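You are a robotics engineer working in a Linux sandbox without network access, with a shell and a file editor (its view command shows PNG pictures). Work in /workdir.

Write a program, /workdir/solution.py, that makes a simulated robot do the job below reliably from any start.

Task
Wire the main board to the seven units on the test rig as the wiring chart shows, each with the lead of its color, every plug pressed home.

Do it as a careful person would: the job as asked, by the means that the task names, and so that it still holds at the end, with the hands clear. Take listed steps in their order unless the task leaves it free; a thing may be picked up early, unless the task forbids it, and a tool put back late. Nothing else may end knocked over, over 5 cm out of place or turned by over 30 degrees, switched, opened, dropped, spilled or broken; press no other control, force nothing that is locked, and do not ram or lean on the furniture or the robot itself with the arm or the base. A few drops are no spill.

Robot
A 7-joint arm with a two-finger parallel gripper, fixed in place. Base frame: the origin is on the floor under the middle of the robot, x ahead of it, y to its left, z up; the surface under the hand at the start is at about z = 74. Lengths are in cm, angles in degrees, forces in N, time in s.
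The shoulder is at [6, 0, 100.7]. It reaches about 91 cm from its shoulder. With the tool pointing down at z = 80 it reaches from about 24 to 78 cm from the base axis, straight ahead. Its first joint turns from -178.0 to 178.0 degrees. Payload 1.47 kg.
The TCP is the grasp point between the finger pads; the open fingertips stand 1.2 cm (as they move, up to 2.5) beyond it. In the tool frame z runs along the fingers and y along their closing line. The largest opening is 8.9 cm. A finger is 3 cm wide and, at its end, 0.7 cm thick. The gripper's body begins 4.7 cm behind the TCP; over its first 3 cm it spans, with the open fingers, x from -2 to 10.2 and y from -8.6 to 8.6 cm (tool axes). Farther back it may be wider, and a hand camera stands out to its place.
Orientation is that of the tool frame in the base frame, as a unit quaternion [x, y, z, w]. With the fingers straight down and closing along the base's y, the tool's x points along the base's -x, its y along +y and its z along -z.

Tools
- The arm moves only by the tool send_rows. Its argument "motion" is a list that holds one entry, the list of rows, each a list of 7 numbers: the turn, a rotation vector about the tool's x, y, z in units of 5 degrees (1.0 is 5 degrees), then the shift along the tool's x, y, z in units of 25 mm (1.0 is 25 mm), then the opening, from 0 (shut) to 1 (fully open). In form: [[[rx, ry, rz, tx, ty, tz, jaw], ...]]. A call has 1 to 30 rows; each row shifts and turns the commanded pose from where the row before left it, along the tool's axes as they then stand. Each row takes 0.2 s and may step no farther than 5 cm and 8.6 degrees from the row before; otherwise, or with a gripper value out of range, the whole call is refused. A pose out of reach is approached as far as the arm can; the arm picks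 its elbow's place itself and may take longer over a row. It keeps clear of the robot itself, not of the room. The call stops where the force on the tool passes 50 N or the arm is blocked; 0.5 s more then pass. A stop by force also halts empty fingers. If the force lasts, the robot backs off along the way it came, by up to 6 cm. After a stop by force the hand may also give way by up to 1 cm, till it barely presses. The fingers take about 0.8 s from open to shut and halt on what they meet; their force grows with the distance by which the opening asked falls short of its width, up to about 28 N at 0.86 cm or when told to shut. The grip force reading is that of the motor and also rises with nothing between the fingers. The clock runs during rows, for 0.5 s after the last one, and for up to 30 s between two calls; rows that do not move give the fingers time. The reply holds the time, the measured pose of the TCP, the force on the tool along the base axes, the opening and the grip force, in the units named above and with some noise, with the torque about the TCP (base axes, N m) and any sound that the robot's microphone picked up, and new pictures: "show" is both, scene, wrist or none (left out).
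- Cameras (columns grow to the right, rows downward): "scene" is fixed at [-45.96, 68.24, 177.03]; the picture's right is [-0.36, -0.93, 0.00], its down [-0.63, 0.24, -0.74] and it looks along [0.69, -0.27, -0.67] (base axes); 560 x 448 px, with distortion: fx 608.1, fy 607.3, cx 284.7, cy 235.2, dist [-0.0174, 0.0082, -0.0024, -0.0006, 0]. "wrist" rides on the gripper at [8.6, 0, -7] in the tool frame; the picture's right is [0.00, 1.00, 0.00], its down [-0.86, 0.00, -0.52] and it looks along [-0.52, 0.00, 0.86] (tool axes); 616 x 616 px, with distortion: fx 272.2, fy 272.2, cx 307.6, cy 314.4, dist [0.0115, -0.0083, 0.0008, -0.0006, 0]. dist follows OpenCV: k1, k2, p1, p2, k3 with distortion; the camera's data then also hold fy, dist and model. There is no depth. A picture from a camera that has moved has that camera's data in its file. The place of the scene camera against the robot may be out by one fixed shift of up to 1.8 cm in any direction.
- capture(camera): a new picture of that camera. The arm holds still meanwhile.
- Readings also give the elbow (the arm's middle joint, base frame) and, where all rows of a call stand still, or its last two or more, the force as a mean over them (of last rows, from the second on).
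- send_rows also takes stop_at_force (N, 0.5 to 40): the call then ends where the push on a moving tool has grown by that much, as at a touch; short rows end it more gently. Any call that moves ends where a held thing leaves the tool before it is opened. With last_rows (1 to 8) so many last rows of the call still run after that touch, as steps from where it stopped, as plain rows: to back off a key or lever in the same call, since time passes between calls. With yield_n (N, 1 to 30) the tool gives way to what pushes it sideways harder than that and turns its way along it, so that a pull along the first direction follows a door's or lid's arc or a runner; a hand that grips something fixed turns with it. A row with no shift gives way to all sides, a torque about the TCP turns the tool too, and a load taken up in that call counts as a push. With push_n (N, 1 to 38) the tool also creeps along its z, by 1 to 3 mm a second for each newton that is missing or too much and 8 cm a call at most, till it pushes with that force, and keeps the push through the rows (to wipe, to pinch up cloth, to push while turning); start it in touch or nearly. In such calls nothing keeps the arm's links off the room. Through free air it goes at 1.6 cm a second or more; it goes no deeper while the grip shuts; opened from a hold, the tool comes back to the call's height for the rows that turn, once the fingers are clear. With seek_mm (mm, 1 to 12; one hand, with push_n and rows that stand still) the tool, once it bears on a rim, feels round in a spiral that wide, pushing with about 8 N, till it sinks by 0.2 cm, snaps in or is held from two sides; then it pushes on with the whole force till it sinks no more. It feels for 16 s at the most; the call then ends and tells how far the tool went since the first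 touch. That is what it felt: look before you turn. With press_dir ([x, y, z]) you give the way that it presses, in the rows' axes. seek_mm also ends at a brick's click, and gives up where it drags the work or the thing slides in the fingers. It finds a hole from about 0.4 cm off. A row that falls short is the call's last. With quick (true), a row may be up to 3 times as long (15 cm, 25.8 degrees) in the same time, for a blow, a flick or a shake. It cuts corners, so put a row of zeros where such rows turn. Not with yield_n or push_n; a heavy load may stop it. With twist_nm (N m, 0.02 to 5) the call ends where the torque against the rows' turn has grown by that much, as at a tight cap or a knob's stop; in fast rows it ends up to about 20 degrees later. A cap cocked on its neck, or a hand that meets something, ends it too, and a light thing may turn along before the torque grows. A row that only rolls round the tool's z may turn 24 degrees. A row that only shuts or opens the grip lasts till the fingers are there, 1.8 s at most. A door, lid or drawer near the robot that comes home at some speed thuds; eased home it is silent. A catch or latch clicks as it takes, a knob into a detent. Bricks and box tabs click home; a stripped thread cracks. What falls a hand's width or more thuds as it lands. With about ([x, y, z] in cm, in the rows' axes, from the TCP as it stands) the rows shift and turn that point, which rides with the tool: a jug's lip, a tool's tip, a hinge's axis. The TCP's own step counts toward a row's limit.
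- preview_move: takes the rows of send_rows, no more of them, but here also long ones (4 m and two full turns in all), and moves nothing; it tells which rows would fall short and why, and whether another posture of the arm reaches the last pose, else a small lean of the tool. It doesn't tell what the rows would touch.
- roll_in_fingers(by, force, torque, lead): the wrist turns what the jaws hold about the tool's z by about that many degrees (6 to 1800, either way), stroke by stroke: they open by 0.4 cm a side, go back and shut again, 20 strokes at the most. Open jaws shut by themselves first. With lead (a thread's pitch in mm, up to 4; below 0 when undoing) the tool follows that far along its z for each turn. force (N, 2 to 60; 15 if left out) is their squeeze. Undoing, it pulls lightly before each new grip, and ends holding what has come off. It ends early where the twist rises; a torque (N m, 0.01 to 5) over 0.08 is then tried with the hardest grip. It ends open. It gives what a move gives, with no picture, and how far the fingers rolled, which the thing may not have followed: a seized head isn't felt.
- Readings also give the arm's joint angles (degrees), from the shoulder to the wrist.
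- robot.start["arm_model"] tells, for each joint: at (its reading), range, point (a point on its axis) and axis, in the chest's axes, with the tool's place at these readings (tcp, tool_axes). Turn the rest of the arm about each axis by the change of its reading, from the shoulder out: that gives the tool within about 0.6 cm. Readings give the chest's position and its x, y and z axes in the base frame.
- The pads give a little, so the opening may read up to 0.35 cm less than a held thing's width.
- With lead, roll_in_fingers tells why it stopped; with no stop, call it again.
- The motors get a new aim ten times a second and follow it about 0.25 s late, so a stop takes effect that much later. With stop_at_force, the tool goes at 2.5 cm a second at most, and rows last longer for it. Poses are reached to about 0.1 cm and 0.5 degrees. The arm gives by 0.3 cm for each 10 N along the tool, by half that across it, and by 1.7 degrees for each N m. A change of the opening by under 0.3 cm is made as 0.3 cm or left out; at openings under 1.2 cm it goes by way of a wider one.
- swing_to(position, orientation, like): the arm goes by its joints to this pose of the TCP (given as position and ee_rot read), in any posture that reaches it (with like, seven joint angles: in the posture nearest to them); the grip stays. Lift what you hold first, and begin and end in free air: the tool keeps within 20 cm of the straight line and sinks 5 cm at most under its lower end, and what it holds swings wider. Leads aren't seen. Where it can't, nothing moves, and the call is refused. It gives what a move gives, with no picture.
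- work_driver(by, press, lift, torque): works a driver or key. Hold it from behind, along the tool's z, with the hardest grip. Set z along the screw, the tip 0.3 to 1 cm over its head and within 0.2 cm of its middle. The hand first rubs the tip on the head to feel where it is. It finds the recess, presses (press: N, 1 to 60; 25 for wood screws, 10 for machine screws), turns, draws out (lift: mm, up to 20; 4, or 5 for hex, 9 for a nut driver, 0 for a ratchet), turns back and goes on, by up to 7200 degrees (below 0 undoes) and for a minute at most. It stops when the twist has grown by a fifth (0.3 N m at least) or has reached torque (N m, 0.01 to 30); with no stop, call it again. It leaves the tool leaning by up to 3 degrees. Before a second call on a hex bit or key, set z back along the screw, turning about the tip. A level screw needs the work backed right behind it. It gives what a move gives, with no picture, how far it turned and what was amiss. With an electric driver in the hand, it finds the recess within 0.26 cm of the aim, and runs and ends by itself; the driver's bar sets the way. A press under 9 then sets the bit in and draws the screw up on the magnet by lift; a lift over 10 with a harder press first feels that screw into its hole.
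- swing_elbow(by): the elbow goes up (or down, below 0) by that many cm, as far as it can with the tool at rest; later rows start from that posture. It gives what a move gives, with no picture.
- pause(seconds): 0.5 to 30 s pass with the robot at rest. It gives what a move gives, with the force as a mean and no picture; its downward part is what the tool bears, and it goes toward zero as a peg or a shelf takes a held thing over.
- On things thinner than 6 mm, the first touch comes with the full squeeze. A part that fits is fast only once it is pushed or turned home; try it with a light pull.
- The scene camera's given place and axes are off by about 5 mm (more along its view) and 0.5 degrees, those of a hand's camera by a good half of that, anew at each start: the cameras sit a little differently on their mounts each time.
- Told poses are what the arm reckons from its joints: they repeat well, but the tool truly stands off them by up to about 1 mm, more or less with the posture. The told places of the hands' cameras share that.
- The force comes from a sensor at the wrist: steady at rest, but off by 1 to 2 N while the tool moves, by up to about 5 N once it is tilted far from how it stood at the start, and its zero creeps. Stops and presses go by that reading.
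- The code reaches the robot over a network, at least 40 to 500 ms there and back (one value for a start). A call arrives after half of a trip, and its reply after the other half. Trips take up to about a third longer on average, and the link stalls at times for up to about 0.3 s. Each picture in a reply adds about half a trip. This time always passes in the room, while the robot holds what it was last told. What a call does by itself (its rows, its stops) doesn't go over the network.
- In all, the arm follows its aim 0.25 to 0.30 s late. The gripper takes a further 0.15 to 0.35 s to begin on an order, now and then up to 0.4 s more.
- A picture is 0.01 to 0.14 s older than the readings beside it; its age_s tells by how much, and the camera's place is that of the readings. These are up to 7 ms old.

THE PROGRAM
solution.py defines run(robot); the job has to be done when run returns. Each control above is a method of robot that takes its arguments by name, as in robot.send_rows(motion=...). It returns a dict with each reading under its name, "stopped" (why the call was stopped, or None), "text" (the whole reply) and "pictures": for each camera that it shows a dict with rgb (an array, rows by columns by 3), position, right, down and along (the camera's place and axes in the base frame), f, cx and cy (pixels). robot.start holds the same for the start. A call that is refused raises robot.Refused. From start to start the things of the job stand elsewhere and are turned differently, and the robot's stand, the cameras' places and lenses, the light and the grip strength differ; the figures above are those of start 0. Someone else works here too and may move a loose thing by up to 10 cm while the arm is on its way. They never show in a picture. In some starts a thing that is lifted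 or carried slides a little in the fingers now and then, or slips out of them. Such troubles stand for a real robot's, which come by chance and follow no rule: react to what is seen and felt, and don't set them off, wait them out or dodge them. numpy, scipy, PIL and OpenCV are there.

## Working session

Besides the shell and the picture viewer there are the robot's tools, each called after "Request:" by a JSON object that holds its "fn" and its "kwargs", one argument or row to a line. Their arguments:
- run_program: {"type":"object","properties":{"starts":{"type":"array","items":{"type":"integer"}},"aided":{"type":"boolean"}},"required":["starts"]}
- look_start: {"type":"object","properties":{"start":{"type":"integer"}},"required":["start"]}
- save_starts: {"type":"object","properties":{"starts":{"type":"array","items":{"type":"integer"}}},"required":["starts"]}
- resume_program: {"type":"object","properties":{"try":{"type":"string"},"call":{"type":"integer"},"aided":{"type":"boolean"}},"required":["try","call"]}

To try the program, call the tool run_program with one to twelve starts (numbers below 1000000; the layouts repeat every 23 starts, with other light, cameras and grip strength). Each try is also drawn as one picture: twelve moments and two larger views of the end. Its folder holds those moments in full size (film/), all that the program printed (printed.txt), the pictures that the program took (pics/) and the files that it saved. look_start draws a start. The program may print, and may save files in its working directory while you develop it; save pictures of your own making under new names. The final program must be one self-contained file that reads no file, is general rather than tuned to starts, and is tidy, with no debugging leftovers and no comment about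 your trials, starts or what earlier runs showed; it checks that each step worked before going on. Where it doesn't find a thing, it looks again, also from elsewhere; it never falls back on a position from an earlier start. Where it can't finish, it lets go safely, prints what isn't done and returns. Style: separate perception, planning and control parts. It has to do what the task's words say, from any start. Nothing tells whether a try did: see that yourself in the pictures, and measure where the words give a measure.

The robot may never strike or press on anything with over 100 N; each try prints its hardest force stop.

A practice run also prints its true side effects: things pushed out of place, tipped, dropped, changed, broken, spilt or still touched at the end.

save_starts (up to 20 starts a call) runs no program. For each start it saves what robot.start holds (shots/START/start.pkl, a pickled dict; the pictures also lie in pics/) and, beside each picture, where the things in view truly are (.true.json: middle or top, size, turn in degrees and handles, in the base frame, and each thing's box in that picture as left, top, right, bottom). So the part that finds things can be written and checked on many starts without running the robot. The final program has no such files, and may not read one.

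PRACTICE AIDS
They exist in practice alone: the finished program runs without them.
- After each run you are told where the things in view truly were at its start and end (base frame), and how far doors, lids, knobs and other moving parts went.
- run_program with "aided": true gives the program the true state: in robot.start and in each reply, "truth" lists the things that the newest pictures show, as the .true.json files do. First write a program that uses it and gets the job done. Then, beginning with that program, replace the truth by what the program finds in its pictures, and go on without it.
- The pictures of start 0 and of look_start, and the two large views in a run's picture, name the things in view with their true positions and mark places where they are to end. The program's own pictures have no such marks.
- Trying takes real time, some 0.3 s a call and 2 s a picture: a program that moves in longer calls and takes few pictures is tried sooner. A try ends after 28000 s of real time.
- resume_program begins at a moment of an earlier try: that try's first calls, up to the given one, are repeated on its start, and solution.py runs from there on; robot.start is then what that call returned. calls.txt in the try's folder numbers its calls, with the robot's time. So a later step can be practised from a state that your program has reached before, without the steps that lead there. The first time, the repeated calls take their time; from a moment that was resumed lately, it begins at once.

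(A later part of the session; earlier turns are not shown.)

Request:
{"fn": "run_program", "kwargs": {
  "starts": [58,59,60,61,62,63,64,65,66,67,68,93]
}}

```text
start 58: the program ran to its end; ended at 1651 s after 841 calls; force stops 0; side effects: none; picture: runs/034_start58/film.png
truly, at the start (base frame, cm): red lead middle [53.9, -56.6, 74.3]; red plug middle [39.6, -56.7, 74.7], turned -90.0 degrees; red plug middle [68.3, -56.7, 74.7], turned -90.0 degrees; blue lead middle [57.0, 16.7, 74.3]; blue plug middle [43.0, 13.9, 74.7], turned -79.0 degrees; blue plug middle [71.1, 19.4, 74.7], turned -79.0 degrees; white lead middle [45.4, 7.7, 74.3]; white plug middle [32.0, 12.7, 74.6], turned -111.0 degrees; white plug middle [58.7, 2.4, 74.6], turned -111.0 degrees; yellow lead middle [53.3, -52.3, 74.3]; yellow plug middle [39.0, -53.4, 74.7], turned -86.0 degrees; yellow plug middle [67.6, -51.5, 74.7], turned -86.0 degrees; purple lead middle [52.2, -60.6, 74.3]; purple plug middle [37.9, -60.0, 74.6], turned -93.0 degrees; purple plug middle [66.5, -61.4, 74.6], turned -93.0 degrees; orange lead middle [59.3, 7.7, 74.3]
truly, at the end (base frame, cm): red lead middle [52.9, -8.0, 81.3]; red plug middle [56.6, -4.8, 78.6], turned -1.0 degrees; red plug middle [49.7, -16.7, 79.0], turned 1.0 degrees; blue lead middle [53.3, -10.1, 84.1]; blue plug middle [56.6, -11.2, 78.6], turned 1.0 degrees; blue plug middle [49.6, -13.2, 79.0], turned 0.0 degrees; white lead middle [56.0, -23.7, 84.1]; white plug middle [56.6, -17.6, 78.6], turned 180.0 degrees; white plug middle [49.7, -27.6, 79.0], turned 179.0 degrees; yellow lead middle [54.9, -26.4, 83.8]; yellow plug middle [56.6, -24.0, 78.6], turned -90.0 degrees; yellow plug middle [49.6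, -24.0, 79.0], turned 90.0 degrees; purple lead middle [53.9, -27.3, 84.9]; purple plug middle [56.6, -30.4, 78.7], turned 1.0 degrees; purple plug middle [49.7, -20.4, 79.0], turned 1.0 degrees; orange lead middle [55.1, -36.9, 81.9]
purple lead: the flat purple plug sits askew in the fingers
purple lead: the flat purple plug sits askew in the fingers
purple lead: something is in the way of the purple plug
seated 14 time 1650.1

start 59: the program ran to its end; ended at 1901 s after 1134 calls; force stops 0; side effects: mb orange lead b is still touched; mb green lead is still touched; picture: runs/034_start59/film.png
truly, at the start (base frame, cm): red lead middle [51.9, -50.5, 74.3]; red plug middle [37.6, -51.1, 74.7], turned -88.0 degrees; red plug middle [66.2, -50.1, 74.7], turned -88.0 degrees; blue lead middle [59.0, 23.3, 74.3]; blue plug middle [45.0, 20.5, 74.7], turned -79.0 degrees; blue plug middle [73.1, 25.8, 74.7], turned -79.0 degrees; white lead middle [61.1, 9.4, 74.3]; white plug middle [46.9, 11.3, 74.6], turned -97.0 degrees; white plug middle [75.2, 7.1, 74.6], turned -99.0 degrees; yellow lead middle [45.9, -45.9, 74.3]; yellow plug middle [31.7, -43.8, 74.7], turned -99.0 degrees; yellow plug middle [60.1, -48.2, 74.7], turned -99.0 degrees; purple lead middle [48.3, -57.5, 74.3]; purple plug middle [34.0, -57.1, 74.6], turned -92.0 degrees; purple plug middle [62.6, -58.1, 74.6], turned -92.0 degrees; orange lead middle [52.7, 13.6, 74.3]
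truly, at the end (base frame, cm): red lead middle [53.1, -3.2, 81.3]; red plug middle [56.6, 0.2, 78.6], turned 0.0 degrees; red plug middle [49.7, -11.8, 79.0], turned 1.0 degrees; blue lead middle [53.3, -4.8, 84.9]; blue plug middle [56.5, -6.2, 78.6], turned 1.0 degrees; blue plug middle [49.6, -8.1, 79.0], turned 1.0 degrees; white lead middle [55.1, -18.7, 83.8]; white plug middle [56.6, -12.6, 78.6], turned -180.0 degrees; white plug middle [49.8, -22.6, 79.1], turned 179.0 degrees; yellow lead middle [53.8, -21.6, 83.6]; yellow plug middle [56.6, -19.0, 78.6], turned -90.0 degrees; yellow plug middle [49.6, -19.0, 79.0], turned 90.0 degrees; purple lead middle [52.4, -22.4, 84.4]; purple plug middle [56.5, -25.5, 78.7], turned 1.0 degrees; purple plug middle [49.7, -15.4, 79.0], turned 0.0 degrees; orange lead middle [46.6, -20.9, 82.0]
yellow lead: the plug did not go into its socket
yellow lead: something is in the way of the yellow plug
yellow lead: something is in the way of the yellow plug
yellow lead: something is in the way of the yellow plug
yellow lead: something is in the way of the yellow plug
yellow lead: something is in the way of the yellow plug
yellow lead: something is in the way of the yellow plug
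yellow lead: something is in the way of the yellow plug
yellow lead: something is in the way of the yellow plug
time cap
seated 12 time 1901.1

start 60: the program ran to its end; ended at 1663 s after 873 calls; force stops 0; side effects: none; picture: runs/034_start60/film.png
truly, at the start (base frame, cm): red lead middle [56.6, -46.6, 74.3]; red plug middle [42.3, -45.4, 74.7], turned -95.0 degrees; red plug middle [70.8, -48.0, 74.7], turned -95.0 degrees; blue lead middle [58.9, 26.9, 74.5]; blue plug middle [45.3, 22.4, 74.7], turned -73.0 degrees; blue plug middle [72.5, 31.4, 74.7], turned -72.0 degrees; white lead middle [60.5, 15.1, 74.3]; white plug middle [46.2, 15.7, 74.6], turned -93.0 degrees; white plug middle [74.8, 14.2, 74.6], turned -93.0 degrees; yellow lead middle [47.5, -40.1, 74.3]; yellow plug middle [33.2, -38.5, 74.7], turned -97.0 degrees; yellow plug middle [61.7, -42.0, 74.7], turned -97.0 degrees; purple lead middle [50.6, -48.3, 74.3]; purple plug middle [36.4, -50.2, 74.6], turned -83.0 degrees; purple plug middle [64.7, -46.5, 74.6], turned -82.0 degrees; orange lead middle [50.7, 20.5, 74.3]
truly, at the end (base frame, cm): red lead middle [53.0, 1.9, 81.4]; red plug middle [56.6, 5.2, 78.6], turned 0.0 degrees; red plug middle [49.7, -6.7, 79.0], turned 2.0 degrees; blue lead middle [53.9, 0.0, 83.0]; blue plug middle [56.6, -1.2, 78.6], turned 1.0 degrees; blue plug middle [49.6, -3.2, 79.0], turned 0.0 degrees; white lead middle [55.0, -14.3, 83.5]; white plug middle [56.6, -7.6, 78.6], turned -180.0 degrees; white plug middle [49.6, -17.7, 79.1], turned -180.0 degrees; yellow lead middle [55.6, -16.9, 83.5]; yellow plug middle [56.6, -14.0, 78.6], turned -91.0 degrees; yellow plug middle [49.7, -14.1, 79.0], turned 117.0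 degrees; purple lead middle [54.6, -13.8, 83.4]; purple plug middle [49.7, -10.4, 79.0], turned -180.0 degrees; purple plug middle [56.5, -20.4, 78.6], turned 179.0 degrees; orange lead middle [53.6, -27.2, 82.5]
purple lead: the plug has given way in the fingers
blue lead: something is in the way of the blue plug
seated 14 time 1661.8

start 61: the program ran to its end; ended at 1534 s after 817 calls; force stops 0; side effects: none; picture: runs/034_start61/film.png
truly, at the start (base frame, cm): red lead middle [58.5, -45.9, 74.5]; red plug middle [44.8, -50.3, 74.7], turned -74.0 degrees; red plug middle [72.1, -41.5, 74.7], turned -70.0 degrees; blue lead middle [48.6, 20.2, 74.3]; blue plug middle [34.3, 19.6, 74.7], turned -88.0 degrees; blue plug middle [63.0, 20.6, 74.7], turned -88.0 degrees; white lead middle [57.0, 13.3, 74.3]; white plug middle [43.1, 9.7, 74.6], turned -72.0 degrees; white plug middle [71.0, 16.0, 74.6], turned -77.0 degrees; yellow lead middle [54.1, -46.7, 74.3]; yellow plug middle [40.0, -44.7, 74.7], turned -88.0 degrees; yellow plug middle [67.7, -50.5, 74.7], turned -101.0 degrees; purple lead middle [46.7, -52.3, 74.3]; purple plug middle [32.6, -50.2, 74.6], turned -99.0 degrees; purple plug middle [60.8, -54.6, 74.6], turned -99.0 degrees; orange lead middle [48.7, 8.3, 74.3]
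truly, at the end (base frame, cm): red lead middle [53.0, -3.2, 81.1]; red plug middle [56.6, 0.2, 78.6], turned 0.0 degrees; red plug middle [49.7, -11.8, 79.0], turned 0.0 degrees; blue lead middle [54.7, -5.5, 82.2]; blue plug middle [56.6, -6.2, 78.6], turned -89.0 degrees; blue plug middle [49.6, -8.2, 79.0], turned 0.0 degrees; white lead middle [54.3, -17.2, 83.2]; white plug middle [56.5, -12.6, 78.6], turned 179.0 degrees; white plug middle [49.8, -22.6, 79.1], turned 179.0 degrees; yellow lead middle [53.7, -21.3, 83.0]; yellow plug middle [56.5, -19.0, 78.6], turned -90.0 degrees; yellow plug middle [49.7, -19.0, 79.0], turned 120.0 degrees; purple lead middle [52.0, -22.7, 83.8]; purple plug middle [56.6, -25.4, 78.6], turned 1.0 degrees; purple plug middle [49.7, -15.3, 79.0], turned 0.0 degrees; orange lead middle [55.1, -32.0, 81.7]
blue lead: the arm was stopped: stopped in row 6: the held thing left the tool; the commanded pose is now the measured one
seated 14 time 1533.5

start 62: the program ran to its end; ended at 1439 s after 875 calls; force stops 0; side effects: none; picture: runs/034_start62/film.png
truly, at the start (base frame, cm): red lead middle [55.5, -41.0, 74.4]; red plug middle [41.3, -41.8, 74.7], turned -90.0 degrees; red plug middle [69.6, -38.5, 74.7], turned -74.0 degrees; blue lead middle [53.8, 29.3, 74.3]; blue plug middle [39.5, 29.6, 74.7], turned -92.0 degrees; blue plug middle [68.1, 28.8, 74.7], turned -92.0 degrees; white lead middle [55.8, 20.8, 74.3]; white plug middle [41.5, 20.1, 74.6], turned -89.0 degrees; white plug middle [70.1, 21.7, 74.6], turned -85.0 degrees; yellow lead middle [63.4, -40.4, 74.3]; yellow plug middle [49.3, -38.2, 74.7], turned -99.0 degrees; yellow plug middle [77.5, -42.7, 74.7], turned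 -96.0 degrees; purple lead middle [56.2, -50.3, 74.3]; purple plug middle [42.2, -53.5, 74.6], turned -77.0 degrees; purple plug middle [70.2, -47.3, 74.6], turned -77.0 degrees; orange lead middle [65.4, 23.9, 74.3]
truly, at the end (base frame, cm): red lead middle [58.2, 6.6, 81.1]; red plug middle [61.6, 10.2, 78.6], turned 0.0 degrees; red plug middle [54.7, -1.8, 79.0], turned 1.0 degrees; blue lead middle [58.7, 5.5, 83.2]; blue plug middle [61.6, 3.8, 78.6], turned 0.0 degrees; blue plug middle [54.6, 1.8, 79.0], turned 0.0 degrees; white lead middle [59.2, -5.9, 84.4]; white plug middle [54.6, -12.7, 79.1], turned 0.0 degrees; white plug middle [61.6, -2.5, 78.7], turned 0.0 degrees; yellow lead middle [59.4, -11.2, 83.0]; yellow plug middle [61.6, -9.0, 78.6], turned -90.0 degrees; yellow plug middle [54.6, -9.0, 79.0], turned 119.0 degrees; purple lead middle [57.5, -12.5, 84.5]; purple plug middle [61.5, -15.4, 78.6], turned 1.0 degrees; purple plug middle [54.6, -5.4, 79.0], turned 0.0 degrees; orange lead middle [58.1, -22.6, 83.1]
red lead: the arm finds no way on with the plug
blue lead: something is in the way of the blue plug
orange lead: the arm finds no way on with the plug
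seated 14 time 1438.8

start 63: the program ran to its end; ended at 1401 s after 867 calls; force stops 0; side effects: none; picture: runs/034_start63/film.png
truly, at the start (base frame, cm): red lead middle [58.1, -49.9, 74.3]; red plug middle [43.8, -48.9, 74.7], turned -95.0 degrees; red plug middle [72.4, -51.2, 74.7], turned -95.0 degrees; blue lead middle [46.5, 19.5, 74.3]; blue plug middle [32.2, 21.1, 74.7], turned -97.0 degrees; blue plug middle [60.7, 17.6, 74.7], turned -97.0 degrees; white lead middle [56.0, 5.6, 74.3]; white plug middle [41.8, 7.3, 74.6], turned -98.0 degrees; white plug middle [70.1, 3.5, 74.6], turned -98.0 degrees; yellow lead middle [47.2, -45.2, 74.3]; yellow plug middle [32.9, -44.3, 74.7], turned -94.0 degrees; yellow plug middle [61.4, -46.3, 74.7], turned -94.0 degrees; purple lead middle [50.5, -60.6, 74.3]; purple plug middle [36.3, -62.7, 74.6], turned -82.0 degrees; purple plug middle [64.6, -58.7, 74.6], turned -82.0 degrees; orange lead middle [54.9, 14.3, 74.3]
truly, at the end (base frame, cm): red lead middle [53.1, -3.1, 81.1]; red plug middle [56.6, 0.2, 78.6], turned 0.0 degrees; red plug middle [49.7, -11.7, 79.0], turned 1.0 degrees; blue lead middle [53.3, -4.7, 84.8]; blue plug middle [56.5, -6.2, 78.6], turned 2.0 degrees; blue plug middle [49.6, -8.1, 79.0], turned 1.0 degrees; white lead middle [55.0, -18.4, 83.7]; white plug middle [56.6, -12.6, 78.6], turned 180.0 degrees; white plug middle [49.6, -22.6, 79.1], turned -180.0 degrees; yellow lead middle [54.5, -21.3, 83.4]; yellow plug middle [56.6, -19.0, 78.6], turned -91.0 degrees; yellow plug middle [49.6, -19.0, 79.0], turned 120.0 degrees; purple lead middle [52.6, -22.4, 84.6]; purple plug middle [56.6, -25.4, 78.7], turned 1.0 degrees; purple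 plug middle [49.7, -15.4, 79.0], turned 1.0 degrees; orange lead middle [54.6, -32.9, 82.3]
white lead: the flat white plug sits askew in the fingers
green lead: the arm finds no way on with the plug
purple lead: the flat purple plug sits askew in the fingers
seated 14 time 1401.2

start 64: the program ran to its end; ended at 1566 s after 924 calls; force stops 0; side effects: none; picture: runs/034_start64/film.png
truly, at the start (base frame, cm): red lead middle [47.5, -47.1, 74.4]; red plug middle [33.2, -46.5, 74.7], turned -94.0 degrees; red plug middle [61.8, -47.1, 74.7], turned -87.0 degrees; blue lead middle [50.8, 21.9, 74.3]; blue plug middle [36.6, 23.6, 74.7], turned -100.0 degrees; blue plug middle [64.8, 18.7, 74.7], turned -100.0 degrees; white lead middle [52.4, 10.6, 74.3]; white plug middle [38.1, 11.8, 74.6], turned -95.0 degrees; white plug middle [66.6, 9.1, 74.6], turned -95.0 degrees; yellow lead middle [42.2, -38.2, 74.3]; yellow plug middle [28.0, -36.0, 74.7], turned -98.0 degrees; yellow plug middle [56.5, -39.5, 74.7], turned -91.0 degrees; purple lead middle [55.1, -49.0, 74.3]; purple plug middle [40.9, -50.4, 74.6], turned -88.0 degrees; purple plug middle [69.3, -48.0, 74.6], turned -87.0 degrees; orange lead middle [43.6, 19.7, 74.3]
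truly, at the end (base frame, cm): red lead middle [48.3, 1.7, 81.1]; red plug middle [51.6, 5.2, 78.6], turned 0.0 degrees; red plug middle [44.7, -6.7, 79.0], turned 1.0 degrees; blue lead middle [48.0, 0.3, 82.5]; blue plug middle [51.6, -1.2, 78.6], turned 0.0 degrees; blue plug middle [44.6, -3.3, 79.0], turned 0.0 degrees; white lead middle [50.0, -13.7, 83.8]; white plug middle [51.6, -7.6, 78.6], turned 180.0 degrees; white plug middle [44.6, -17.7, 79.1], turned 180.0 degrees; yellow lead middle [49.5, -16.1, 83.5]; yellow plug middle [51.6, -14.0, 78.6], turned -91.0 degrees; yellow plug middle [44.7, -14.0, 79.0], turned 120.0 degrees; purple lead middle [48.7, -17.2, 84.9]; purple plug middle [51.6, -20.4, 78.7], turned 1.0 degrees; purple plug middle [44.7, -10.4, 79.0], turned 1.0 degrees; orange lead middle [49.7, -27.4, 82.8]
seated 14 time 1565.2

start 65: the program ran to its end; ended at 1900 s after 1264 calls; force stops 0; side effects: mb red lead b is still touched; picture: runs/034_start65/film.png
truly, at the start (base frame, cm): red lead middle [56.0, -45.8, 74.3]; red plug middle [42.4, -50.4, 74.7], turned -74.0 degrees; red plug middle [69.5, -41.1, 74.7], turned -71.0 degrees; blue lead middle [47.7, 19.7, 74.3]; blue plug middle [33.4, 18.2, 74.7], turned -84.0 degrees; blue plug middle [61.9, 21.0, 74.7], turned -84.0 degrees; white lead middle [60.8, 10.3, 74.3]; white plug middle [46.7, 8.2, 74.6], turned -82.0 degrees; white plug middle [75.0, 12.2, 74.6], turned -82.0 degrees; yellow lead middle [47.7, -43.4, 74.5]; yellow plug middle [33.6, -40.9, 74.7], turned -102.0 degrees; yellow plug middle [61.8, -46.2, 74.7], turned -103.0 degrees; purple lead middle [50.6, -59.5, 74.3]; purple plug middle [37.0, -64.0, 74.6], turned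 -72.0 degrees; purple plug middle [64.2, -55.3, 74.6], turned -72.0 degrees; orange lead middle [53.2, 13.5, 74.3]
truly, at the end (base frame, cm): red lead middle [48.1, -21.3, 81.1]; red plug middle [39.9, -26.8, 75.0], turned -8.0 degrees; red plug middle [49.7, -12.0, 79.5], turned 1.0 degrees; blue lead middle [47.7, 19.7, 74.3]; blue plug middle [33.4, 18.2, 74.7], turned -84.0 degrees; white lead middle [49.5, -18.7, 80.9]; white plug middle [49.7, -22.7, 79.1], turned 0.0 degrees; white plug middle [56.1, -12.7, 78.8], turned -1.0 degrees; yellow lead middle [55.2, -21.7, 84.1]; yellow plug middle [49.6, -19.0, 79.0], turned -60.0 degrees; yellow plug middle [56.6, -19.0, 78.6], turned 0.0 degrees; purple lead middle [55.3, -23.1, 80.6]; purple plug middle [56.5, -22.2, 76.3], turned -140.0 degrees; purple plug middle [51.2, -13.9, 78.7], turned 57.0 degrees; orange lead middle [53.2, 13.5, 74.3]; orange plug middle [38.9, 14.8, 74.7], turned -96.0 degrees
white lead: the white plug is not where it was
white lead: the fingers did not close squarely on the white plug
white lead: the fingers did not close squarely on the white plug
white lead: the fingers did not close squarely on the white plug
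white lead: the fingers did not close squarely on the white plug
white lead: the fingers did not close squarely on the white plug
white lead: the white plug is not where it was
white lead: the fingers did not close squarely on the white plug
white lead: the fingers did not close squarely on the white plug
purple lead: the flat purple plug sits askew in the fingers
purple lead: the flat purple plug sits askew in the fingers
purple lead: the purple plug is not where it was
purple lead: no plug of the purple lead can be taken
purple lead: no plug of the purple lead can be taken
purple lead: no plug of the purple lead can be taken
purple lead: no plug of the purple lead can be taken
purple lead: no plug of the purple lead can be taken
purple lead: no plug of the purple lead can be taken
time cap
seated 6 time 1900.3

start 66: the program ran to its end; ended at 1195 s after 765 calls; force stops 0; side effects: none; picture: runs/034_start66/film.png
truly, at the start (base frame, cm): red lead middle [46.4, -43.4, 74.3]; red plug middle [34.2, -35.7, 74.7], turned -118.0 degrees; red plug middle [58.3, -51.3, 74.7], turned -122.0 degrees; blue lead middle [55.7, 26.8, 74.3]; blue plug middle [41.7, 24.1, 74.7], turned -80.0 degrees; blue plug middle [69.9, 29.2, 74.7], turned -80.0 degrees; white lead middle [54.1, 13.9, 74.3]; white plug middle [39.8, 13.9, 74.6], turned -91.0 degrees; white plug middle [68.4, 13.6, 74.6], turned -91.0 degrees; yellow lead middle [60.0, -46.8, 74.4]; yellow plug middle [45.6, -46.8, 74.7], turned -89.0 degrees; yellow plug middle [74.3, -47.5, 74.7], turned -95.0 degrees; purple lead middle [53.3, -56.2, 74.3]; purple plug middle [39.4, -52.8, 74.6], turned -104.0 degrees; purple plug middle [67.2, -59.8, 74.6], turned -104.0 degrees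; orange lead middle [53.9, 19.2, 74.3]
truly, at the end (base frame, cm): red lead middle [53.0, 1.8, 81.8]; red plug middle [56.6, 5.2, 78.6], turned 0.0 degrees; red plug middle [49.7, -6.7, 79.0], turned 1.0 degrees; blue lead middle [53.8, 0.1, 83.9]; blue plug middle [56.5, -1.2, 78.6], turned 0.0 degrees; blue plug middle [49.6, -3.2, 79.0], turned 0.0 degrees; white lead middle [55.3, -13.6, 83.9]; white plug middle [56.6, -7.6, 78.6], turned 180.0 degrees; white plug middle [49.6, -17.7, 79.1], turned 180.0 degrees; yellow lead middle [54.6, -16.1, 83.7]; yellow plug middle [56.6, -14.0, 78.6], turned -90.0 degrees; yellow plug middle [49.6, -14.0, 79.0], turned 120.0 degrees; purple lead middle [53.6, -17.2, 85.1]; purple plug middle [56.5, -20.5, 78.7], turned 1.0 degrees; purple plug middle [49.7, -10.4, 79.0], turned 1.0 degrees; orange lead middle [55.1, -27.0, 80.9]
seated 14 time 1195.1

start 67: the program ran to its end; ended at 1288 s after 777 calls; force stops 0; side effects: none; picture: runs/034_start67/film.png
truly, at the start (base frame, cm): red lead middle [47.9, -48.7, 74.3]; red plug middle [33.5, -48.9, 74.7], turned -90.0 degrees; red plug middle [62.2, -48.7, 74.7], turned -90.0 degrees; blue lead middle [50.2, 23.8, 74.3]; blue plug middle [35.9, 24.3, 74.7], turned -93.0 degrees; blue plug middle [64.5, 23.0, 74.7], turned -93.0 degrees; white lead middle [52.7, 13.8, 74.3]; white plug middle [38.7, 11.2, 74.6], turned -80.0 degrees; white plug middle [66.8, 16.1, 74.6], turned -80.0 degrees; yellow lead middle [44.3, -41.4, 74.3]; yellow plug middle [30.0, -42.2, 74.7], turned -87.0 degrees; yellow plug middle [58.6, -40.8, 74.7], turned -87.0 degrees; purple lead middle [48.5, -56.3, 74.3]; purple plug middle [34.4, -54.0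, 74.6], turned -100.0 degrees; purple plug middle [62.5, -58.8, 74.6], turned -100.0 degrees; orange lead middle [42.7, 21.0, 74.3]
truly, at the end (base frame, cm): red lead middle [48.0, 1.9, 81.4]; red plug middle [51.6, 5.2, 78.6], turned 0.0 degrees; red plug middle [44.7, -6.8, 79.0], turned 1.0 degrees; blue lead middle [49.3, 0.0, 82.8]; blue plug middle [51.5, -1.2, 78.6], turned 0.0 degrees; blue plug middle [44.6, -3.2, 79.0], turned 1.0 degrees; white lead middle [49.8, -13.5, 83.7]; white plug middle [51.6, -7.6, 78.6], turned 180.0 degrees; white plug middle [44.6, -17.6, 79.1], turned -179.0 degrees; yellow lead middle [49.3, -16.2, 83.4]; yellow plug middle [51.6, -14.0, 78.6], turned -90.0 degrees; yellow plug middle [44.6, -14.0, 79.0], turned 121.0 degrees; purple lead middle [47.7, -17.4, 84.7]; purple plug middle [51.6, -20.4, 78.6], turned 1.0 degrees; purple plug middle [44.7, -10.4, 79.0], turned 0.0 degrees; orange lead middle [50.1, -25.7, 81.6]
seated 14 time 1287.6

start 68: the program ran to its end; ended at 1613 s after 905 calls; force stops 0; side effects: none; picture: runs/034_start68/film.png
truly, at the start (base frame, cm): red lead middle [50.0, -53.0, 74.3]; red plug middle [35.7, -52.8, 74.7], turned -91.0 degrees; red plug middle [64.3, -53.4, 74.7], turned -91.0 degrees; blue lead middle [53.2, 11.8, 74.7]; blue plug middle [40.1, 17.6, 74.7], turned -114.0 degrees; blue plug middle [66.3, 6.1, 74.7], turned -114.0 degrees; white lead middle [45.8, 7.3, 74.3]; white plug middle [31.7, 4.6, 74.6], turned -80.0 degrees; white plug middle [59.8, 9.8, 74.6], turned -80.0 degrees; yellow lead middle [41.5, -44.3, 74.3]; yellow plug middle [27.4, -42.0, 74.7], turned -100.0 degrees; yellow plug middle [55.6, -46.8, 74.7], turned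 -100.0 degrees; purple lead middle [53.4, -60.2, 74.3]; purple plug middle [39.4, -63.0, 74.6], turned -79.0 degrees; purple plug middle [67.5, -57.6, 74.6], turned -79.0 degrees; orange lead middle [52.9, 11.8, 74.3]
truly, at the end (base frame, cm): red lead middle [48.2, -3.2, 81.4]; red plug middle [51.6, 0.2, 78.6], turned 0.0 degrees; red plug middle [44.7, -11.7, 79.0], turned 1.0 degrees; blue lead middle [49.0, -3.8, 82.6]; blue plug middle [51.5, -6.2, 78.6], turned 0.0 degrees; blue plug middle [44.6, -8.3, 79.0], turned 1.0 degrees; white lead middle [51.1, -18.9, 83.4]; white plug middle [44.6, -22.6, 79.1], turned 0.0 degrees; white plug middle [51.6, -12.6, 78.7], turned 0.0 degrees; yellow lead middle [49.2, -20.3, 82.3]; yellow plug middle [51.6, -19.0, 78.6], turned -90.0 degrees; yellow plug middle [44.6, -19.0, 79.0], turned 121.0 degrees; purple lead middle [49.5, -20.0, 83.4]; purple plug middle [44.7, -15.4, 79.0], turned -179.0 degrees; purple plug middle [51.5, -25.4, 78.6], turned -180.0 degrees; orange lead middle [49.7, -32.9, 80.8]
purple lead: the flat purple plug sits askew in the fingers
seated 14 time 1613.0

start 93: the program ran to its end; ended at 1351 s after 754 calls; force stops 0; side effects: none; picture: runs/034_start93/film.png
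truly, at the start (base frame, cm): red lead middle [49.6, -47.3, 74.3]; red plug middle [35.3, -48.5, 74.7], turned -86.0 degrees; red plug middle [63.9, -46.3, 74.7], turned -86.0 degrees; blue lead middle [51.1, 23.2, 74.3]; blue plug middle [36.9, 24.9, 74.7], turned -97.0 degrees; blue plug middle [65.3, 21.4, 74.7], turned -97.0 degrees; white lead middle [45.7, 14.4, 74.3]; white plug middle [31.4, 15.2, 74.6], turned -94.0 degrees; white plug middle [60.0, 13.3, 74.6], turned -94.0 degrees; yellow lead middle [46.0, -41.7, 74.3]; yellow plug middle [31.7, -42.0, 74.7], turned -89.0 degrees; yellow plug middle [60.3, -41.6, 74.7], turned -89.0 degrees; purple lead middle [50.9, -55.7, 74.3]; purple plug middle [36.7, -54.6, 74.6], turned -95.0 degrees; purple plug middle [65.2, -57.1, 74.6], turned -95.0 degrees; orange lead middle [42.2, 20.7, 74.3]
truly, at the end (base frame, cm): red lead middle [48.4, 1.5, 80.9]; red plug middle [51.6, 5.2, 78.6], turned 0.0 degrees; red plug middle [44.7, -6.8, 79.0], turned 1.0 degrees; blue lead middle [47.7, -0.1, 85.2]; blue plug middle [51.5, -1.2, 78.6], turned 1.0 degrees; blue plug middle [44.6, -3.2, 79.0], turned 1.0 degrees; white lead middle [50.3, -13.5, 83.9]; white plug middle [51.6, -7.6, 78.6], turned 180.0 degrees; white plug middle [44.7, -17.6, 79.1], turned -180.0 degrees; yellow lead middle [49.5, -16.1, 83.5]; yellow plug middle [51.6, -14.0, 78.6], turned -91.0 degrees; yellow plug middle [44.6, -14.0, 79.0], turned 120.0 degrees; purple lead middle [47.8, -17.3, 84.7]; purple plug middle [51.6, -20.5, 78.7], turned 1.0 degrees; purple plug middle [44.7, -10.4, 79.0], turned 1.0 degrees; orange lead middle [49.4, -27.9, 82.4]
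seated 14 time 1350.4
```

```bash
cd /workdir; python tmp/ev.py $(cd runs; ls -d 034_*); grep -h "calibrate\|\] rig " runs/034_*/log.txt | cut -c1-200
```

```text
start58 whA:68/0 whB:55/-180 grA:68/0 grB:56/-180 223.puA!SETBACK_connect_boar 273.puA!in_the_way puA:65/-180 puB:60/-90r yeA:68/-90 yeB:62/-90 reA:68/-180 reB:53/-90r blA:62/-180 blB:51/-90 orA:68/0 orB:68/-90
start59 whA:68/0 whB:55/-180 grA:68/0 grB:56/-180 puA:68/-180 puB:59/-90r yeA:62/-60 601.yeB!not_go 622.yeB!in_the_way 735.yeBOVER 746.P3 746.lay 747.POP yeA:68/-90r yeB:60/-90rr reA:68/-180 reB:54/-90 blA:68/-180 blB:51/-90
start60 whA:68/0 whB:56/-180 grA:68/0 grB:56/-180 puA:56/-180 315.puB!SETBACK_peck_the_plu puB:67/0x3 yeA:62/-60 yeB:57/-90 reA:68/-180 reB:54/-90 blA:68/-180 635.blB!in_the_way blB:54/-90r orA:68/0 orB:60/-90 775.orBHOOK
start61 whA:62/0 whB:56/-180 grA:68/0 grB:57/-180 puA:68/-180 puB:58/-90 yeA:56/-60r yeB:62/-90rrrr reA:56/-180x2 reB:52/-90 blA:68/-180x2r 586.blB!left_the_tool blB:55/-90x2rr orA:62/0 orB:68/-90
start62 41.whAlay whA:62/0 whB:59/-90 grA:68/0 grB:55/-180 puA:68/-180 puB:52/-90 yeA:56/-60 yeB:64/-90r 442.reA!no_way_on reA:53/-180 reB:55/-90r blA:68/-180 609.blB!in_the_way blB:53/-90r 679.orA!no_way_on orA:53/0 orB:61/-90
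start63 47.whA!SETBACK_connect_boar whA:47/0 whB:56/-180 157.grA!no_way_on grA:53/0 grB:58/-180 273.puA!SETBACK_connect_boar puA:53/-180 puB:58/-90r yeA:56/-60x2r yeB:63/-90x2 reA:68/-180 reB:54/-90 blA:68/-180 blB:51/-90 orA:68/0 orB:66/-90
start64 whA:50/0x3 whB:57/-180 grA:68/0 grB:57/-180 puA:68/-180 puB:59/-90 yeA:56/-60 yeB:63/-90 reA:68/-180 reB:62/-90r blA:68/-180 555.blBpv blB:51/-90 orA:68/0 orB:68/-90 680.orBHOOK 733.orBPOP 754.orBAGAIN 764.P5 orB:65/-90
start65 whA:62/0 90.whB!not_where 107.whB!squarely 212.whB!not_where 229.whB!squarely 247.whBlay 253.whBOVER 264.P4 264.lay 265.POP 293.whA!squarely whA:53/0x5 whB:66/-90 grA:68/0 grB:53/-180x3 578.puA!SETBACK_connect_boar 638.puAlay puA:62/-180 714.puB!not_where 735.puBPOP puB:67/0 757.puBHOOK 815.puA!can_be_taken yeA:56/-60 1032.yeAHOOK yeB:56/-90r
start66 whA:68/0 whB:55/-180 grA:68/0 grB:56/-180 puA:68/-180x2 puB:59/-90 yeA:56/-60 yeB:62/-90 reA:68/-180 reB:54/-90 blA:68/-180 blB:50/-90 orA:68/0 orB:68/-90rrrr
start67 whA:62/0 whB:54/-180 grA:68/0x3 grB:58/-180 puA:68/-180 puB:58/-90 yeA:56/-60 yeB:62/-90 reA:68/-180 reB:55/-90 blA:68/-180 blB:50/-90 orA:68/0 orB:67/-90x3
start68 46.whAlay whA:50/0 whB:56/-90 grA:68/0x2 grB:55/-180 266.puAlay puA:68/-180 336.puBnogrip 344.puBlay 370.puB!SETBACK_connect_othe puB:65/0x2r yeA:56/-60 yeB:58/-90r reA:68/-180 reB:53/-90 blA:68/-180x2r blB:52/-90 orA:68/0 orB:57/-90r
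start93 whA:68/0 whB:56/-180 grA:68/0 grB:59/-180 puA:68/-180 puB:60/-90 yeA:56/-60 yeB:62/-90 reA:68/-180 reB:62/-90r blA:68/-180x2r blB:50/-90 orA:68/0 orB:67/-90
[19 40s] calibrate [(12, 0.22), (9, 0.37), (13, 0.32), (9, 0.1)] edge 0.05 0.30 agree 4
[19 40s] rig [ 49.73 -23.99  73.98] -90.1 mount [ 0.32 -0.21  0.32] [-0.12 -0.12 -0.17] dq [-0.    0.04  0.05 -0.08 -0.06  0.04  0.01] grip None b1 r0 p4f y3 w2f g6f o5 
[19 34s] calibrate [(13, 0.3), (10, 0.23), (13, 0.29), (10, 0.24)] edge -0.33 0.15 agree 4
[19 34s] rig [ 49.7  -18.95  73.99] -89.9 mount [0.02 0.23 0.14] [-0.05 -0.04 -0.01] dq [ 0.   -0.01  0.11 -0.01 -0.01 -0.02 -0.11] grip None b1 r0 p4f y3 w2f g6f o5 
[19 37s] calibrate [(12, 0.18), (9, 0.13), (12, 0.36), (8, 0.12)] edge 0.21 0.25 agree 4
[19 37s] rig [ 49.71 -13.94  73.99] -90.0 mount [ 0.1  -0.17 -0.02] [ 0.2   0.12 -0.16] dq [ 0.   -0.02  0.04  0.01  0.02 -0.04  0.04] grip None b1 r0 p4f y3 w2f g6f o5 
[22 42s] calibrate [(11, 0.43), (9, 0.09), (10, 0.23), (9, 0.33)] edge 0.42 0.23 agree 4
[22 42s] rig [ 49.69 -18.96  73.99] -90.1 mount [-0.19  0.26 -0.49] [0.4  0.25 0.05] dq [ 0.   -0.05  0.06  0.03  0.02 -0.04  0.13] grip None b1 r0 p4f y3 w2f g6f o5 
[20 33s] calibrate [(12, 0.24), (10, 0.13), (13, 0.36), (9, 0.18)] edge -0.37 0.12 agree 4
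[20 33s] rig [54.73 -8.89 73.98] -90.0 mount [-0.07  0.13 -0.1 ] [0.05 0.03 0.15] dq [ 0.   -0.12  0.05  0.    0.01 -0.03  0.1 ] grip None b1 r0 p4f y3 w2f g6f o5 
[20 32s] calibrate [(11, 0.4), (8, 0.18), (12, 0.33), (8, 0.27)] edge 0.48 0.26 agree 4
[20 32s] rig [ 49.7  -18.91  73.97] -90.0 mount [ 0.48 -0.26 -0.23] [-0.18  0.13  0.2 ] dq [ 0.    0.02 -0.01  0.02 -0.03  0.06 -0.03] grip None b1 r0 p4f y3 w2f g6f o5 
[22 37s] calibrate [(12, 0.36), (10, 0.16), (13, 0.3), (10, 0.19)] edge -0.10 0.30 agree 4
[22 37s] rig [ 44.64 -13.92  73.94] -90.0 mount [-0.04  0.06  0.55] [-0.23  0.02 -0.34] dq [-0.01 -0.03  0.06  0.05 -0.05  0.    0.08] grip None b1 r0 p4f y3 w2f g6f o5 
[19 31s] calibrate [(12, 0.34), (9, 0.15), (13, 0.38), (10, 0.12)] edge -0.08 0.23 agree 4
[19 31s] rig [ 49.71 -19.08  74.  ] -90.1 mount [0.04 0.46 0.73] [-0.12  0.23 -0.01] dq [ 0.    0.   -0.09 -0.07 -0.01  0.01 -0.04] grip None b1 r0 p4f y3 w2f g6f o5 
[19 30s] calibrate [(12, 0.13), (9, 0.19), (12, 0.13), (9, 0.15)] edge 0.26 0.29 agree 4
[19 30s] rig [ 49.72 -13.95  73.99] -90.0 mount [ 0.09 -0.24  0.61] [ 0.01 -0.13 -0.16] dq [-0.   -0.08 -0.03 -0.02  0.04  0.08 -0.  ] grip None b1 r0 p4f y3 w2f g6f o5 
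[19 31s] calibrate [(12, 0.29), (9, 0.3), (14, 0.29), (9, 0.13)] edge 0.15 0.35 agree 4
[19 31s] rig [ 44.73 -13.89  73.97] -89.9 mount [-0.06  0.02 -0.  ] [-0.18 -0.17 -0.17] dq [ 0.   -0.04  0.03 -0.03  0.04  0.02  0.01] grip None b1 r0 p4f y3 w2f g6f o5 
[19 33s] calibrate [(13, 0.18), (10, 0.09), (14, 0.22), (10, 0.16)] edge -0.26 0.19 agree 4
[19 33s] rig [ 44.71 -18.96  73.97] -89.9 mount [-0.43 -0.23 -0.06] [ 0.06  0.04 -0.22] dq [ 0.   -0.04  0.04  0.02  0.06  0.04  0.02] grip None b1 r0 p4f y3 w2f g6f o5 
[22 38s] calibrate [(13, 0.24), (9, 0.11), (13, 0.3), (9, 0.09)] edge 0.09 0.28 agree 4
[22 38s] rig [ 44.73 -13.97  74.01] -90.0 mount [0.06 0.36 0.01] [-0.05  0.21 -0.05] dq [ 0.   -0.01  0.01 -0.12 -0.03  0.15 -0.03] grip None b1 r0 p4f y3 w2f g6f o5 
```

```bash
cd /workdir; cut -c1-190 runs/034_start65/log.txt | sed -n 1,75p; cat tmp/s1.py
```

```text
[19 31s] calibrate [(12, 0.34), (9, 0.15), (13, 0.38), (10, 0.12)] edge -0.08 0.23 agree 4
[19 31s] rig [ 49.71 -19.08  74.  ] -90.1 mount [0.04 0.46 0.73] [-0.12  0.23 -0.01] dq [ 0.    0.   -0.09 -0.07 -0.01  0.01 -0.04] grip None b1 r0 p4f y3 w2f g6f o5 
[25 43s] scan (36, 6) red:(22,20)(31,-7)b1.1 purple:(45,-13)(36,15) yellow:(27,12c)(22,-16)
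[30 50s] scan (-36, 6) blue:(-37,-16)(-40,12) white:(-31,26)(-27,-3) green:(-46,-14)(-50,14) orange:(-34,-11)(-31,18c)
[30 50s] == connect_board white
[36 59s]   inspect white [-31.1  25.4   0.6] [95. -0.  0.] h 0.0 
[46 74s]   grasped lean 62 w 1.8 open 3.4 tipx -0.46 width 1.79 N 28.0 
[52 92s]   carried side 0 w 1.79 
[70 121s]    press 0.86/0 0.77/2 0.75/9 0.73/12 0.69/16 0.35/13 0.28/18 -0.10/15snap -0.11/19 -0.12/21
[70 121s]   HOME off [0.12 0.06 0.08]
[75 132s] == connect_other_end white
[83 144s]   inspect white [-13.1 -12.7   1.2] [-109.    6.   68.] h 0.0 
[90 156s] SETBACK grasp the white plug is not where it was w 2.89 q [ 106.  -60. -115.  112.  -31.   92. -151.]
[93 161s] == connect_other_end white
[99 167s]   inspect white [-13.2 -12.7   1.1] [-110.    9.   90.] h 0.0 
[107 183s] SETBACK grasp the fingers did not close squarely on the white plug w 1.79 q [ 106.  -60. -113.  114.  -36.   91. -139.]
[110 187s] == connect_other_end white
[130 237s]   inspect white [-13.2 -12.7   1.1] [-110.    3.  122.] h 0.0 
[138 249s] SETBACK grasp the fingers did not close squarely on the white plug w 1.79 q [-107.  -56.   98.  138.   54.   72.  153.]
[141 254s] == connect_other_end white
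[149 268s]   inspect white [-13.3 -12.7   1. ] [-111.    7.   90.] h 0.0 
[157 283s] SETBACK grasp the fingers did not close squarely on the white plug w 1.79 q [ 109.  -60. -114.  112.  -35.   94. -142.]
[160 287s] == connect_other_end white
[166 294s]   inspect white [-13.4 -12.9   1. ] [-112.    5.   90.] h 0.0 
[175 308s] SETBACK grasp the fingers did not close squarely on the white plug w 1.79 q [ 111.  -62. -115.  110.  -36.   96. -142.]
[178 313s] == connect_other_end white
[186 326s]   inspect white [-13.4 -13.2   1.1] [-112.    2.  125.] h 0.0 
[194 337s] SETBACK grasp the fingers did not close squarely on the white plug w 1.89 q [-106.  -57.   97.  137.   52.   74.  157.]
[197 341s] == connect_other_end white
[205 355s]   inspect white [-13.5 -13.2   1.1] [-113.    3.   71.] h 0.0 
[212 366s] SETBACK grasp the white plug is not where it was w 2.89 q [ -74.   64.   66.  110.  -32.   95. -145.]
[215 371s] == connect_other_end white
[221 378s]   inspect white [-13.5 -13.3   1.1] [-115.   10.   90.] h 0.0 
[229 390s] SETBACK grasp the fingers did not close squarely on the white plug w 1.79 q [ -76.   59.   68.  116.  -36.   90. -138.]
[232 395s] == connect_other_end white
[239 406s]   inspect white [-13.4 -13.4   0.9] [-112.   17.    0.] h 0.0 
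[247 420s]   grasped lean 20 w 1.8 open 3.4 tipx -0.89 width 1.85 N 28.0 
[247 420s] == lay_down white
[250 424s]   carried side 243 w 1.79 
[253 429s] == connect_other_end white
[253 429s] == start_over white
[264 453s]   clasp moved [ 0.   -0.01 -0.01] [0.1 0.  0.1] [-0.1, -0.2, 0.8]
[264 453s]   took seated white 4 lean 50 w 1.2 open 2.7 tipx -0.70 side 270 width 1.2
[264 453s] == lay_down white
[265 460s]   >  heard pop F [-0.1, 0.1, -0.1] w 1.2
[270 471s]   carried side 0 w 1.2 
[276 482s] scan (-36, 6) blue:(-37,-16)(-40,12) green:(-50,14)(-46,-14) orange:(-31,18)(-34,-11)
[276 482s] == connect_board white
[283 495s]   inspect white [-13.1 -18.3   0.9] [175.   0.  90.] h 0.0 
[293 509s] SETBACK grasp the fingers did not close squarely on the white plug w 1.85 q [  39.  -95. -105.  146.  -56.   77.  -84.]
[296 514s] == connect_board white
[299 518s] scan (0, -10) yellow:(27,12c)(22,-16) white:(-13,-18)
[302 523s] scan (-36, 6) blue:(-37,-16)(-40,12) green:(-50,14)(-46,-14) orange:(-31,18)(-34,-11)
[305 530s] scan (36, 6) red:(22,20)(31,-7)b1.6 purple:(36,15)(45,-13) yellow:(22,-16)(27,12c)
[310 537s] scan (-48, -8) blue:(-40,12)(-37,-16) green:(-46,-14)(-50,14) orange:(-31,18)(-34,-11)
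[318 550s]   inspect white [-13.1 -18.3   0.6] [178.  -0.   0.] h 0.0 
[329 567s]   grasped lean 53 w 1.8 open 3.4 tipx -0.43 width 1.79 N 28.5 
[335 587s]   carried side 0 w 1.85 
[348 607s]    press 1.00/0 0.93/5 0.90/8 0.86/13 0.86/17
[358 620s]    press 0.93/-0 0.89/4 0.89/8 0.88/14 0.87/17
[366 630s]    press 0.91/0 0.90/4 0.89/9 0.86/14 0.86/18
[374 641s]    press 0.92/-0 0.88/4 0.88/8 0.87/14 0.84/17
[388 661s]    press 0.99/-0 0.76/2 0.63/4 0.60/9 0.51/12 0.45/15 0.35/17 -0.09/12snap -0.10/17 -0.16/20 -0.18/24
[388 661s]   HOME off [0.35 0.02 0.15]
[393 673s] == connect_other_end white
[415 726s]   inspect white [-10.7  -8.9   1.6] [-17.  36. 116.] h 0.0 
[426 748s]   grasped lean 66 w 1.2 open 2.8 tipx -1.15 width 1.2 N 28.1 
[429 754s]   carried side -90 w 1.2 
[446 780s]    press 1.16/-0 0.99/2 0.86/4 0.80/8 0.66/10 0.56/14 0.24/11snap 0.23/15 0.22/20
[446 780s]   HOME off [-0.01 -0.04 -0.25]
[451 791s] == connect_board green
[459 803s]   inspect green [-50.2  13.9   0.6] [96. -0.  0.] h 0.0 
[470 819s]   grasped lean 68 w 1.8 open 3.4 tipx -0.39 width 1.79 N 27.3 
[476 839s]   carried side 0 w 1.79 
[494 868s]    press 0.82/0 0.74/3 0.61/6 0.56/10 0.44/11 0.33/15 -0.03/10snap -0.04/16 -0.05/19 -0.05/24
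exec(open('/workdir/tmp/t10.py').read())
import sys
out=sys.argv[1]; cols=int(sys.argv[2]); sc=float(sys.argv[3]); L=[]
for a in sys.argv[4:]:
    run,ns=a.split(':')
    for n in ns.split(','):
        V=vs(run); n=int(n); n=V[n] if n<0 else max(k for k in V if k<=n)
        im=cv2.resize(loadv(run,n).rgb[...,::-1].copy(),None,fx=sc,fy=sc,interpolation=cv2.INTER_AREA if sc<1 else cv2.INTER_CUBIC)
        cv2.putText(im,f'{run[-7:]} {n}',(3,14),0,0.5,(0,255,255),1); L.append(im)
while len(L)%cols: L.append(L[0]*0)
cv2.imwrite(out,np.vstack([np.hstack(L[i:i+cols]) for i in range(0,len(L),cols)]))
```

```bash
cd /workdir; cut -c1-230 runs/034_start59/log.txt | awk -F'[[ ]' '$2>300 && $2<900' | head -90
```

```text
[306 596s]   inspect yellow [29.3 10.4  0.7] [79.  0. 90.] h 0.0 
[316 612s]   grasped lean 62 w 1.4 open 3.0 tipx -0.53 width 1.4 N 28.0 
[322 632s]   carried side -60 w 1.4 
[339 662s]    press 0.86/0 0.64/3 0.54/5 0.39/8 0.31/10 0.23/13 -0.17/10snap -0.18/14 -0.20/20
[339 662s]   HOME off [-0.04  0.    0.16]
[344 673s] == connect_other_end yellow
[351 684s]   inspect yellow [-13.9  -8.7   1.3] [-94.  31.  86.] h 0.0 
[359 695s]   grasped lean 63 w 1.4 open 3.0 tipx -1.06 width 1.4 N 27.7 
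[362 701s]   carried side -90 w 1.4 
[376 724s]    press 1.67/0 1.64/3 1.63/6 1.62/10 1.61/13 1.61/18
[387 739s]    press 1.66/0 1.63/4 1.61/8 1.61/10 1.60/15 1.59/18
[396 753s]    press 1.72/0 1.61/4 1.61/7 1.61/10 1.60/14 1.59/18
[405 766s]    press 1.66/0 1.61/3 1.60/6 1.58/10 1.58/13 1.57/18
[414 780s]    press 1.69/0 1.62/4 1.61/6 1.60/11 1.59/14 1.55/18
[424 795s]    press 1.74/0 1.57/3 1.57/6 1.57/9 1.56/14 1.54/16 1.49/19
[433 809s]    press 1.71/0 1.49/2 1.48/6 1.47/8 1.46/13 1.45/16
[443 824s]    press 1.63/0 1.47/1 1.45/5 1.44/8 1.43/12 1.42/15 1.41/19
[455 841s]    press 1.65/0 1.46/1 1.44/5 1.43/8 1.42/13 1.42/15 1.40/19
[465 856s]    press 1.66/0 1.48/1 1.42/4 1.41/8 1.40/11 1.39/14 1.38/18
[475 871s]    press 1.72/0 1.40/1 1.40/5 1.39/8 1.38/12 1.38/15 1.37/18
[485 886s]    press 1.71/-0 1.43/1 1.42/5 1.41/8 1.40/11 1.39/16 1.39/18
[497 904s]    press 1.77/0 1.52/1 1.51/4 1.49/9 1.48/12 1.47/15 1.39/17 1.39/21 1.37/21r-4
[507 920s]    press 1.64/0 1.44/0 1.43/5 1.42/8 1.42/12 1.42/15 1.36/19
[519 936s]    press 1.58/0 1.40/1 1.38/5 1.37/8 1.37/11 1.36/15 1.36/18
[529 951s]    press 1.68/0 1.39/0 1.38/3 1.37/6 1.37/10 1.36/14 1.35/18
[539 966s]    press 1.70/0 1.38/0 1.37/3 1.36/8 1.35/11 1.34/15 1.33/18
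[549 982s]    press 1.67/0 1.34/1 1.32/3 1.31/7 1.30/11 1.29/14 1.28/18
[559 997s]    press 1.64/0 1.48/0 1.33/3 1.32/7 1.31/10 1.30/14 1.29/17
[569 1012s]    press 1.61/0 1.32/1 1.31/4 1.30/8 1.30/11 1.29/15 1.28/18
[581 1029s]    press 1.72/0 1.41/0 1.28/2 1.27/7 1.26/10 1.25/14 1.25/17
[591 1044s]    press 1.68/-0 1.36/0 1.28/2 1.26/7 1.25/10 1.24/15 1.21/17
[601 1059s]    press 1.77/0 1.48/1 1.23/1 1.22/6 1.21/10 1.20/14 1.18/17
[601 1059s] SETBACK peck the plug did not go into its socket w 1.4 q [-103.   94.   93.  128. -102.   74. -154.]
[608 1076s] == connect_other_end yellow
[615 1085s]   inspect yellow [-13.9  -8.5   1.1] [-80.   6.  64.] h 0.0 
[620 1094s]   FELT [-14.2  -6.8   4. ] [-0.03  0.02  0.43] [ 0.2 -0.6  1.1]
[622 1095s] SETBACK grasp something is in the way of the yellow plug w 3.0 q [ -50.   72.   69.   93.  -49.  118. -154.]
[624 1099s] == connect_other_end yellow
[631 1108s]   inspect yellow [-13.9  -8.5   1.1] [-80.   6.  63.] h 0.0 
[636 1118s]   FELT [-14.1  -6.8   4. ] [-0.04 -0.07  0.44] [ 0.2 -0.5  1. ]
[638 1119s] SETBACK grasp something is in the way of the yellow plug w 3.0 q [ -48.   69.   65.   92.  -46.  116. -157.]
[640 1123s] == connect_other_end yellow
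[647 1132s]   inspect yellow [-13.9  -8.4   1. ] [-80.   5.  65.] h 0.0 
[654 1146s]   FELT [-14.2  -6.8   4. ] [-0.01  0.04  0.4 ] [ 0.2 -0.3  1. ]
[656 1147s] SETBACK grasp something is in the way of the yellow plug w 2.27 q [ -47.   66.   62.   92.  -44.  114. -157.]
[658 1150s] == connect_other_end yellow
[666 1165s]   inspect yellow [-13.9  -8.5   1. ] [-81.   4. 154.] h 0.0 
[671 1174s]   FELT [-14.1  -6.8   3.9] [-0.06 -0.06  0.39] [-0.  -0.5  1. ]
[673 1176s] SETBACK grasp something is in the way of the yellow plug w 3.0 q [-132.  -73.  112.   93.   33.  106.  133.]
[675 1179s] == connect_other_end yellow
[681 1187s]   inspect yellow [-13.9  -8.5   1. ] [-81.   4. 153.] h 0.0 
[686 1197s]   FELT [-14.1  -6.8   3.9] [ 0.   -0.01  0.4 ] [-0.1 -0.4  1.5]
[688 1198s] SETBACK grasp something is in the way of the yellow plug w 3.0 q [-132.  -74.  112.   92.   34.  108.  132.]
[690 1201s] == connect_other_end yellow
[696 1209s]   inspect yellow [-13.9  -8.5   1.1] [-81.   5.  64.] h 0.0 
[701 1219s]   FELT [-14.1  -6.8   3.9] [-0.01 -0.02  0.35] [-0.3 -0.6  1.3]
[703 1220s] SETBACK grasp something is in the way of the yellow plug w 3.0 q [-132.  -72.  112.   94.   33.  105.  133.]
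[705 1224s] == connect_other_end yellow
[711 1232s]   inspect yellow [-13.9  -8.5   1.1] [-81.   5. 153.] h 0.0 
[716 1241s]   FELT [-14.   -6.8   4. ] [ 0.02 -0.09  0.43] [-0.6 -1.   2. ]
[718 1242s] SETBACK grasp something is in the way of the yellow plug w 3.0 q [-132.  -72.  112.   94.   34.  106.  131.]
[720 1246s] == connect_other_end yellow
[726 1254s]   inspect yellow [-13.9  -8.5   1.1] [-81.   5. 153.] h 0.0 
[731 1263s]   FELT [-14.1  -6.8   4. ] [0.04 0.01 0.39] [-0.7 -0.6  1.7]
[733 1264s] SETBACK grasp something is in the way of the yellow plug w 2.95 q [-132.  -74.  111.   93.   34.  108.  131.]
[735 1268s] == connect_other_end yellow
[735 1268s] == start_over yellow
[746 1289s]   clasp moved [-0.04  0.02 -0.01] [-0.1 -0.1 -0.1] [-0.6, 1.7, 2.9]
[746 1289s]   took seated yellow 3 lean 50 w 1.4 open 2.7 tipx -0.52 side -90 width 1.93
[746 1289s] == lay_down yellow
[747 1296s]   >  heard pop F [-0.2, -0.1, 0.1] w 1.45
[752 1308s]   carried side 0 w 1.45 
[758 1320s] scan (36, 6) red:(32,-12)(31,17)
[758 1320s] == connect_board yellow
[764 1330s]   inspect yellow [ 13.2 -13.6   1.3] [ -7.  31. 175.] h 0.0 
[772 1340s]   grasped lean 68 w 1.4 open 3.0 tipx -1.02 width 1.4 N 28.4 
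[777 1356s]   carried side -90 w 1.4 
[796 1388s]    press 1.11/0 0.95/3 0.80/6 0.66/10 0.57/15 0.50/19 0.45/21 -0.02/6snapr-4 -0.03/14 -0.03/19 -0.04/26
[796 1388s]   HOME off [ 0.04 -0.   -0.  ]
[801 1400s] == connect_other_end yellow
[809 1412s]   inspect yellow [-7.7 -8.3  1.4] [-37.  24. 134.] h 0.0 
[817 1424s]   grasped lean 60 w 1.4 open 3.0 tipx -0.53 width 1.45 N 28.1 
[820 1431s]   carried side -90 w 1.4 
[841 1466s]    press 1.20/0 1.10/3 1.00/6 0.92/9 0.90/13 0.87/16 0.83/19 0.76/23 0.53/20r-4 0.48/23 -0.07/17snapr-4 -0.08/20 -0.10/25
[841 1466s]   HOME off [-0.17 -0.08  0.05]
[846 1480s] == connect_board red
[853 1491s]   inspect red [31.1 16.5  0.7] [89.  0. 90.] h 0.0 
[861 1505s]   grasped lean 68 w 1.4 open 3.0 tipx -0.50 width 1.4 N 28.0 
[867 1524s]   carried side 180 w 1.4 
[884 1553s]    press 0.86/0 0.68/2 0.63/8 0.62/12 0.27/13 0.19/14 -0.18/11snap -0.19/17 -0.20/24
```

```bash
cd /workdir; python tmp/s1.py tmp/a.png 3 0.85 034_start65:81,83,86,90,103,106; python tmp/s1.py tmp/b.png 3 0.85 034_start59:349,351,358,362,370,386; ls runs/034_start65/v* | head -30 | tr '\n' ' '
```

```text
runs/034_start65/v004.pkl runs/034_start65/v007.pkl runs/034_start65/v010.pkl runs/034_start65/v013.pkl runs/034_start65/v019.pkl runs/034_start65/v025.pkl runs/034_start65/v030.pkl runs/034_start65/v033.pkl runs/034_start65/v036.pkl runs/034_start65/v042.pkl runs/034_start65/v045.pkl runs/034_start65/v052.pkl runs/034_start65/v057.pkl runs/034_start65/v080.pkl runs/034_start65/v083.pkl runs/034_start65/v087.pkl runs/034_start65/v090.pkl runs/034_start65/v096.pkl runs/034_start65/v099.pkl runs/034_start65/v1001.pkl runs/034_start65/v1004.pkl runs/034_start65/v1011.pkl runs/034_start65/v1016.pkl runs/034_start65/v103.pkl runs/034_start65/v1034.pkl runs/034_start65/v1044.pkl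 runs/034_start65/v1047.pkl runs/034_start65/v1051.pkl runs/034_start65/v1054.pkl runs/034_start65/v1059.pkl 
```

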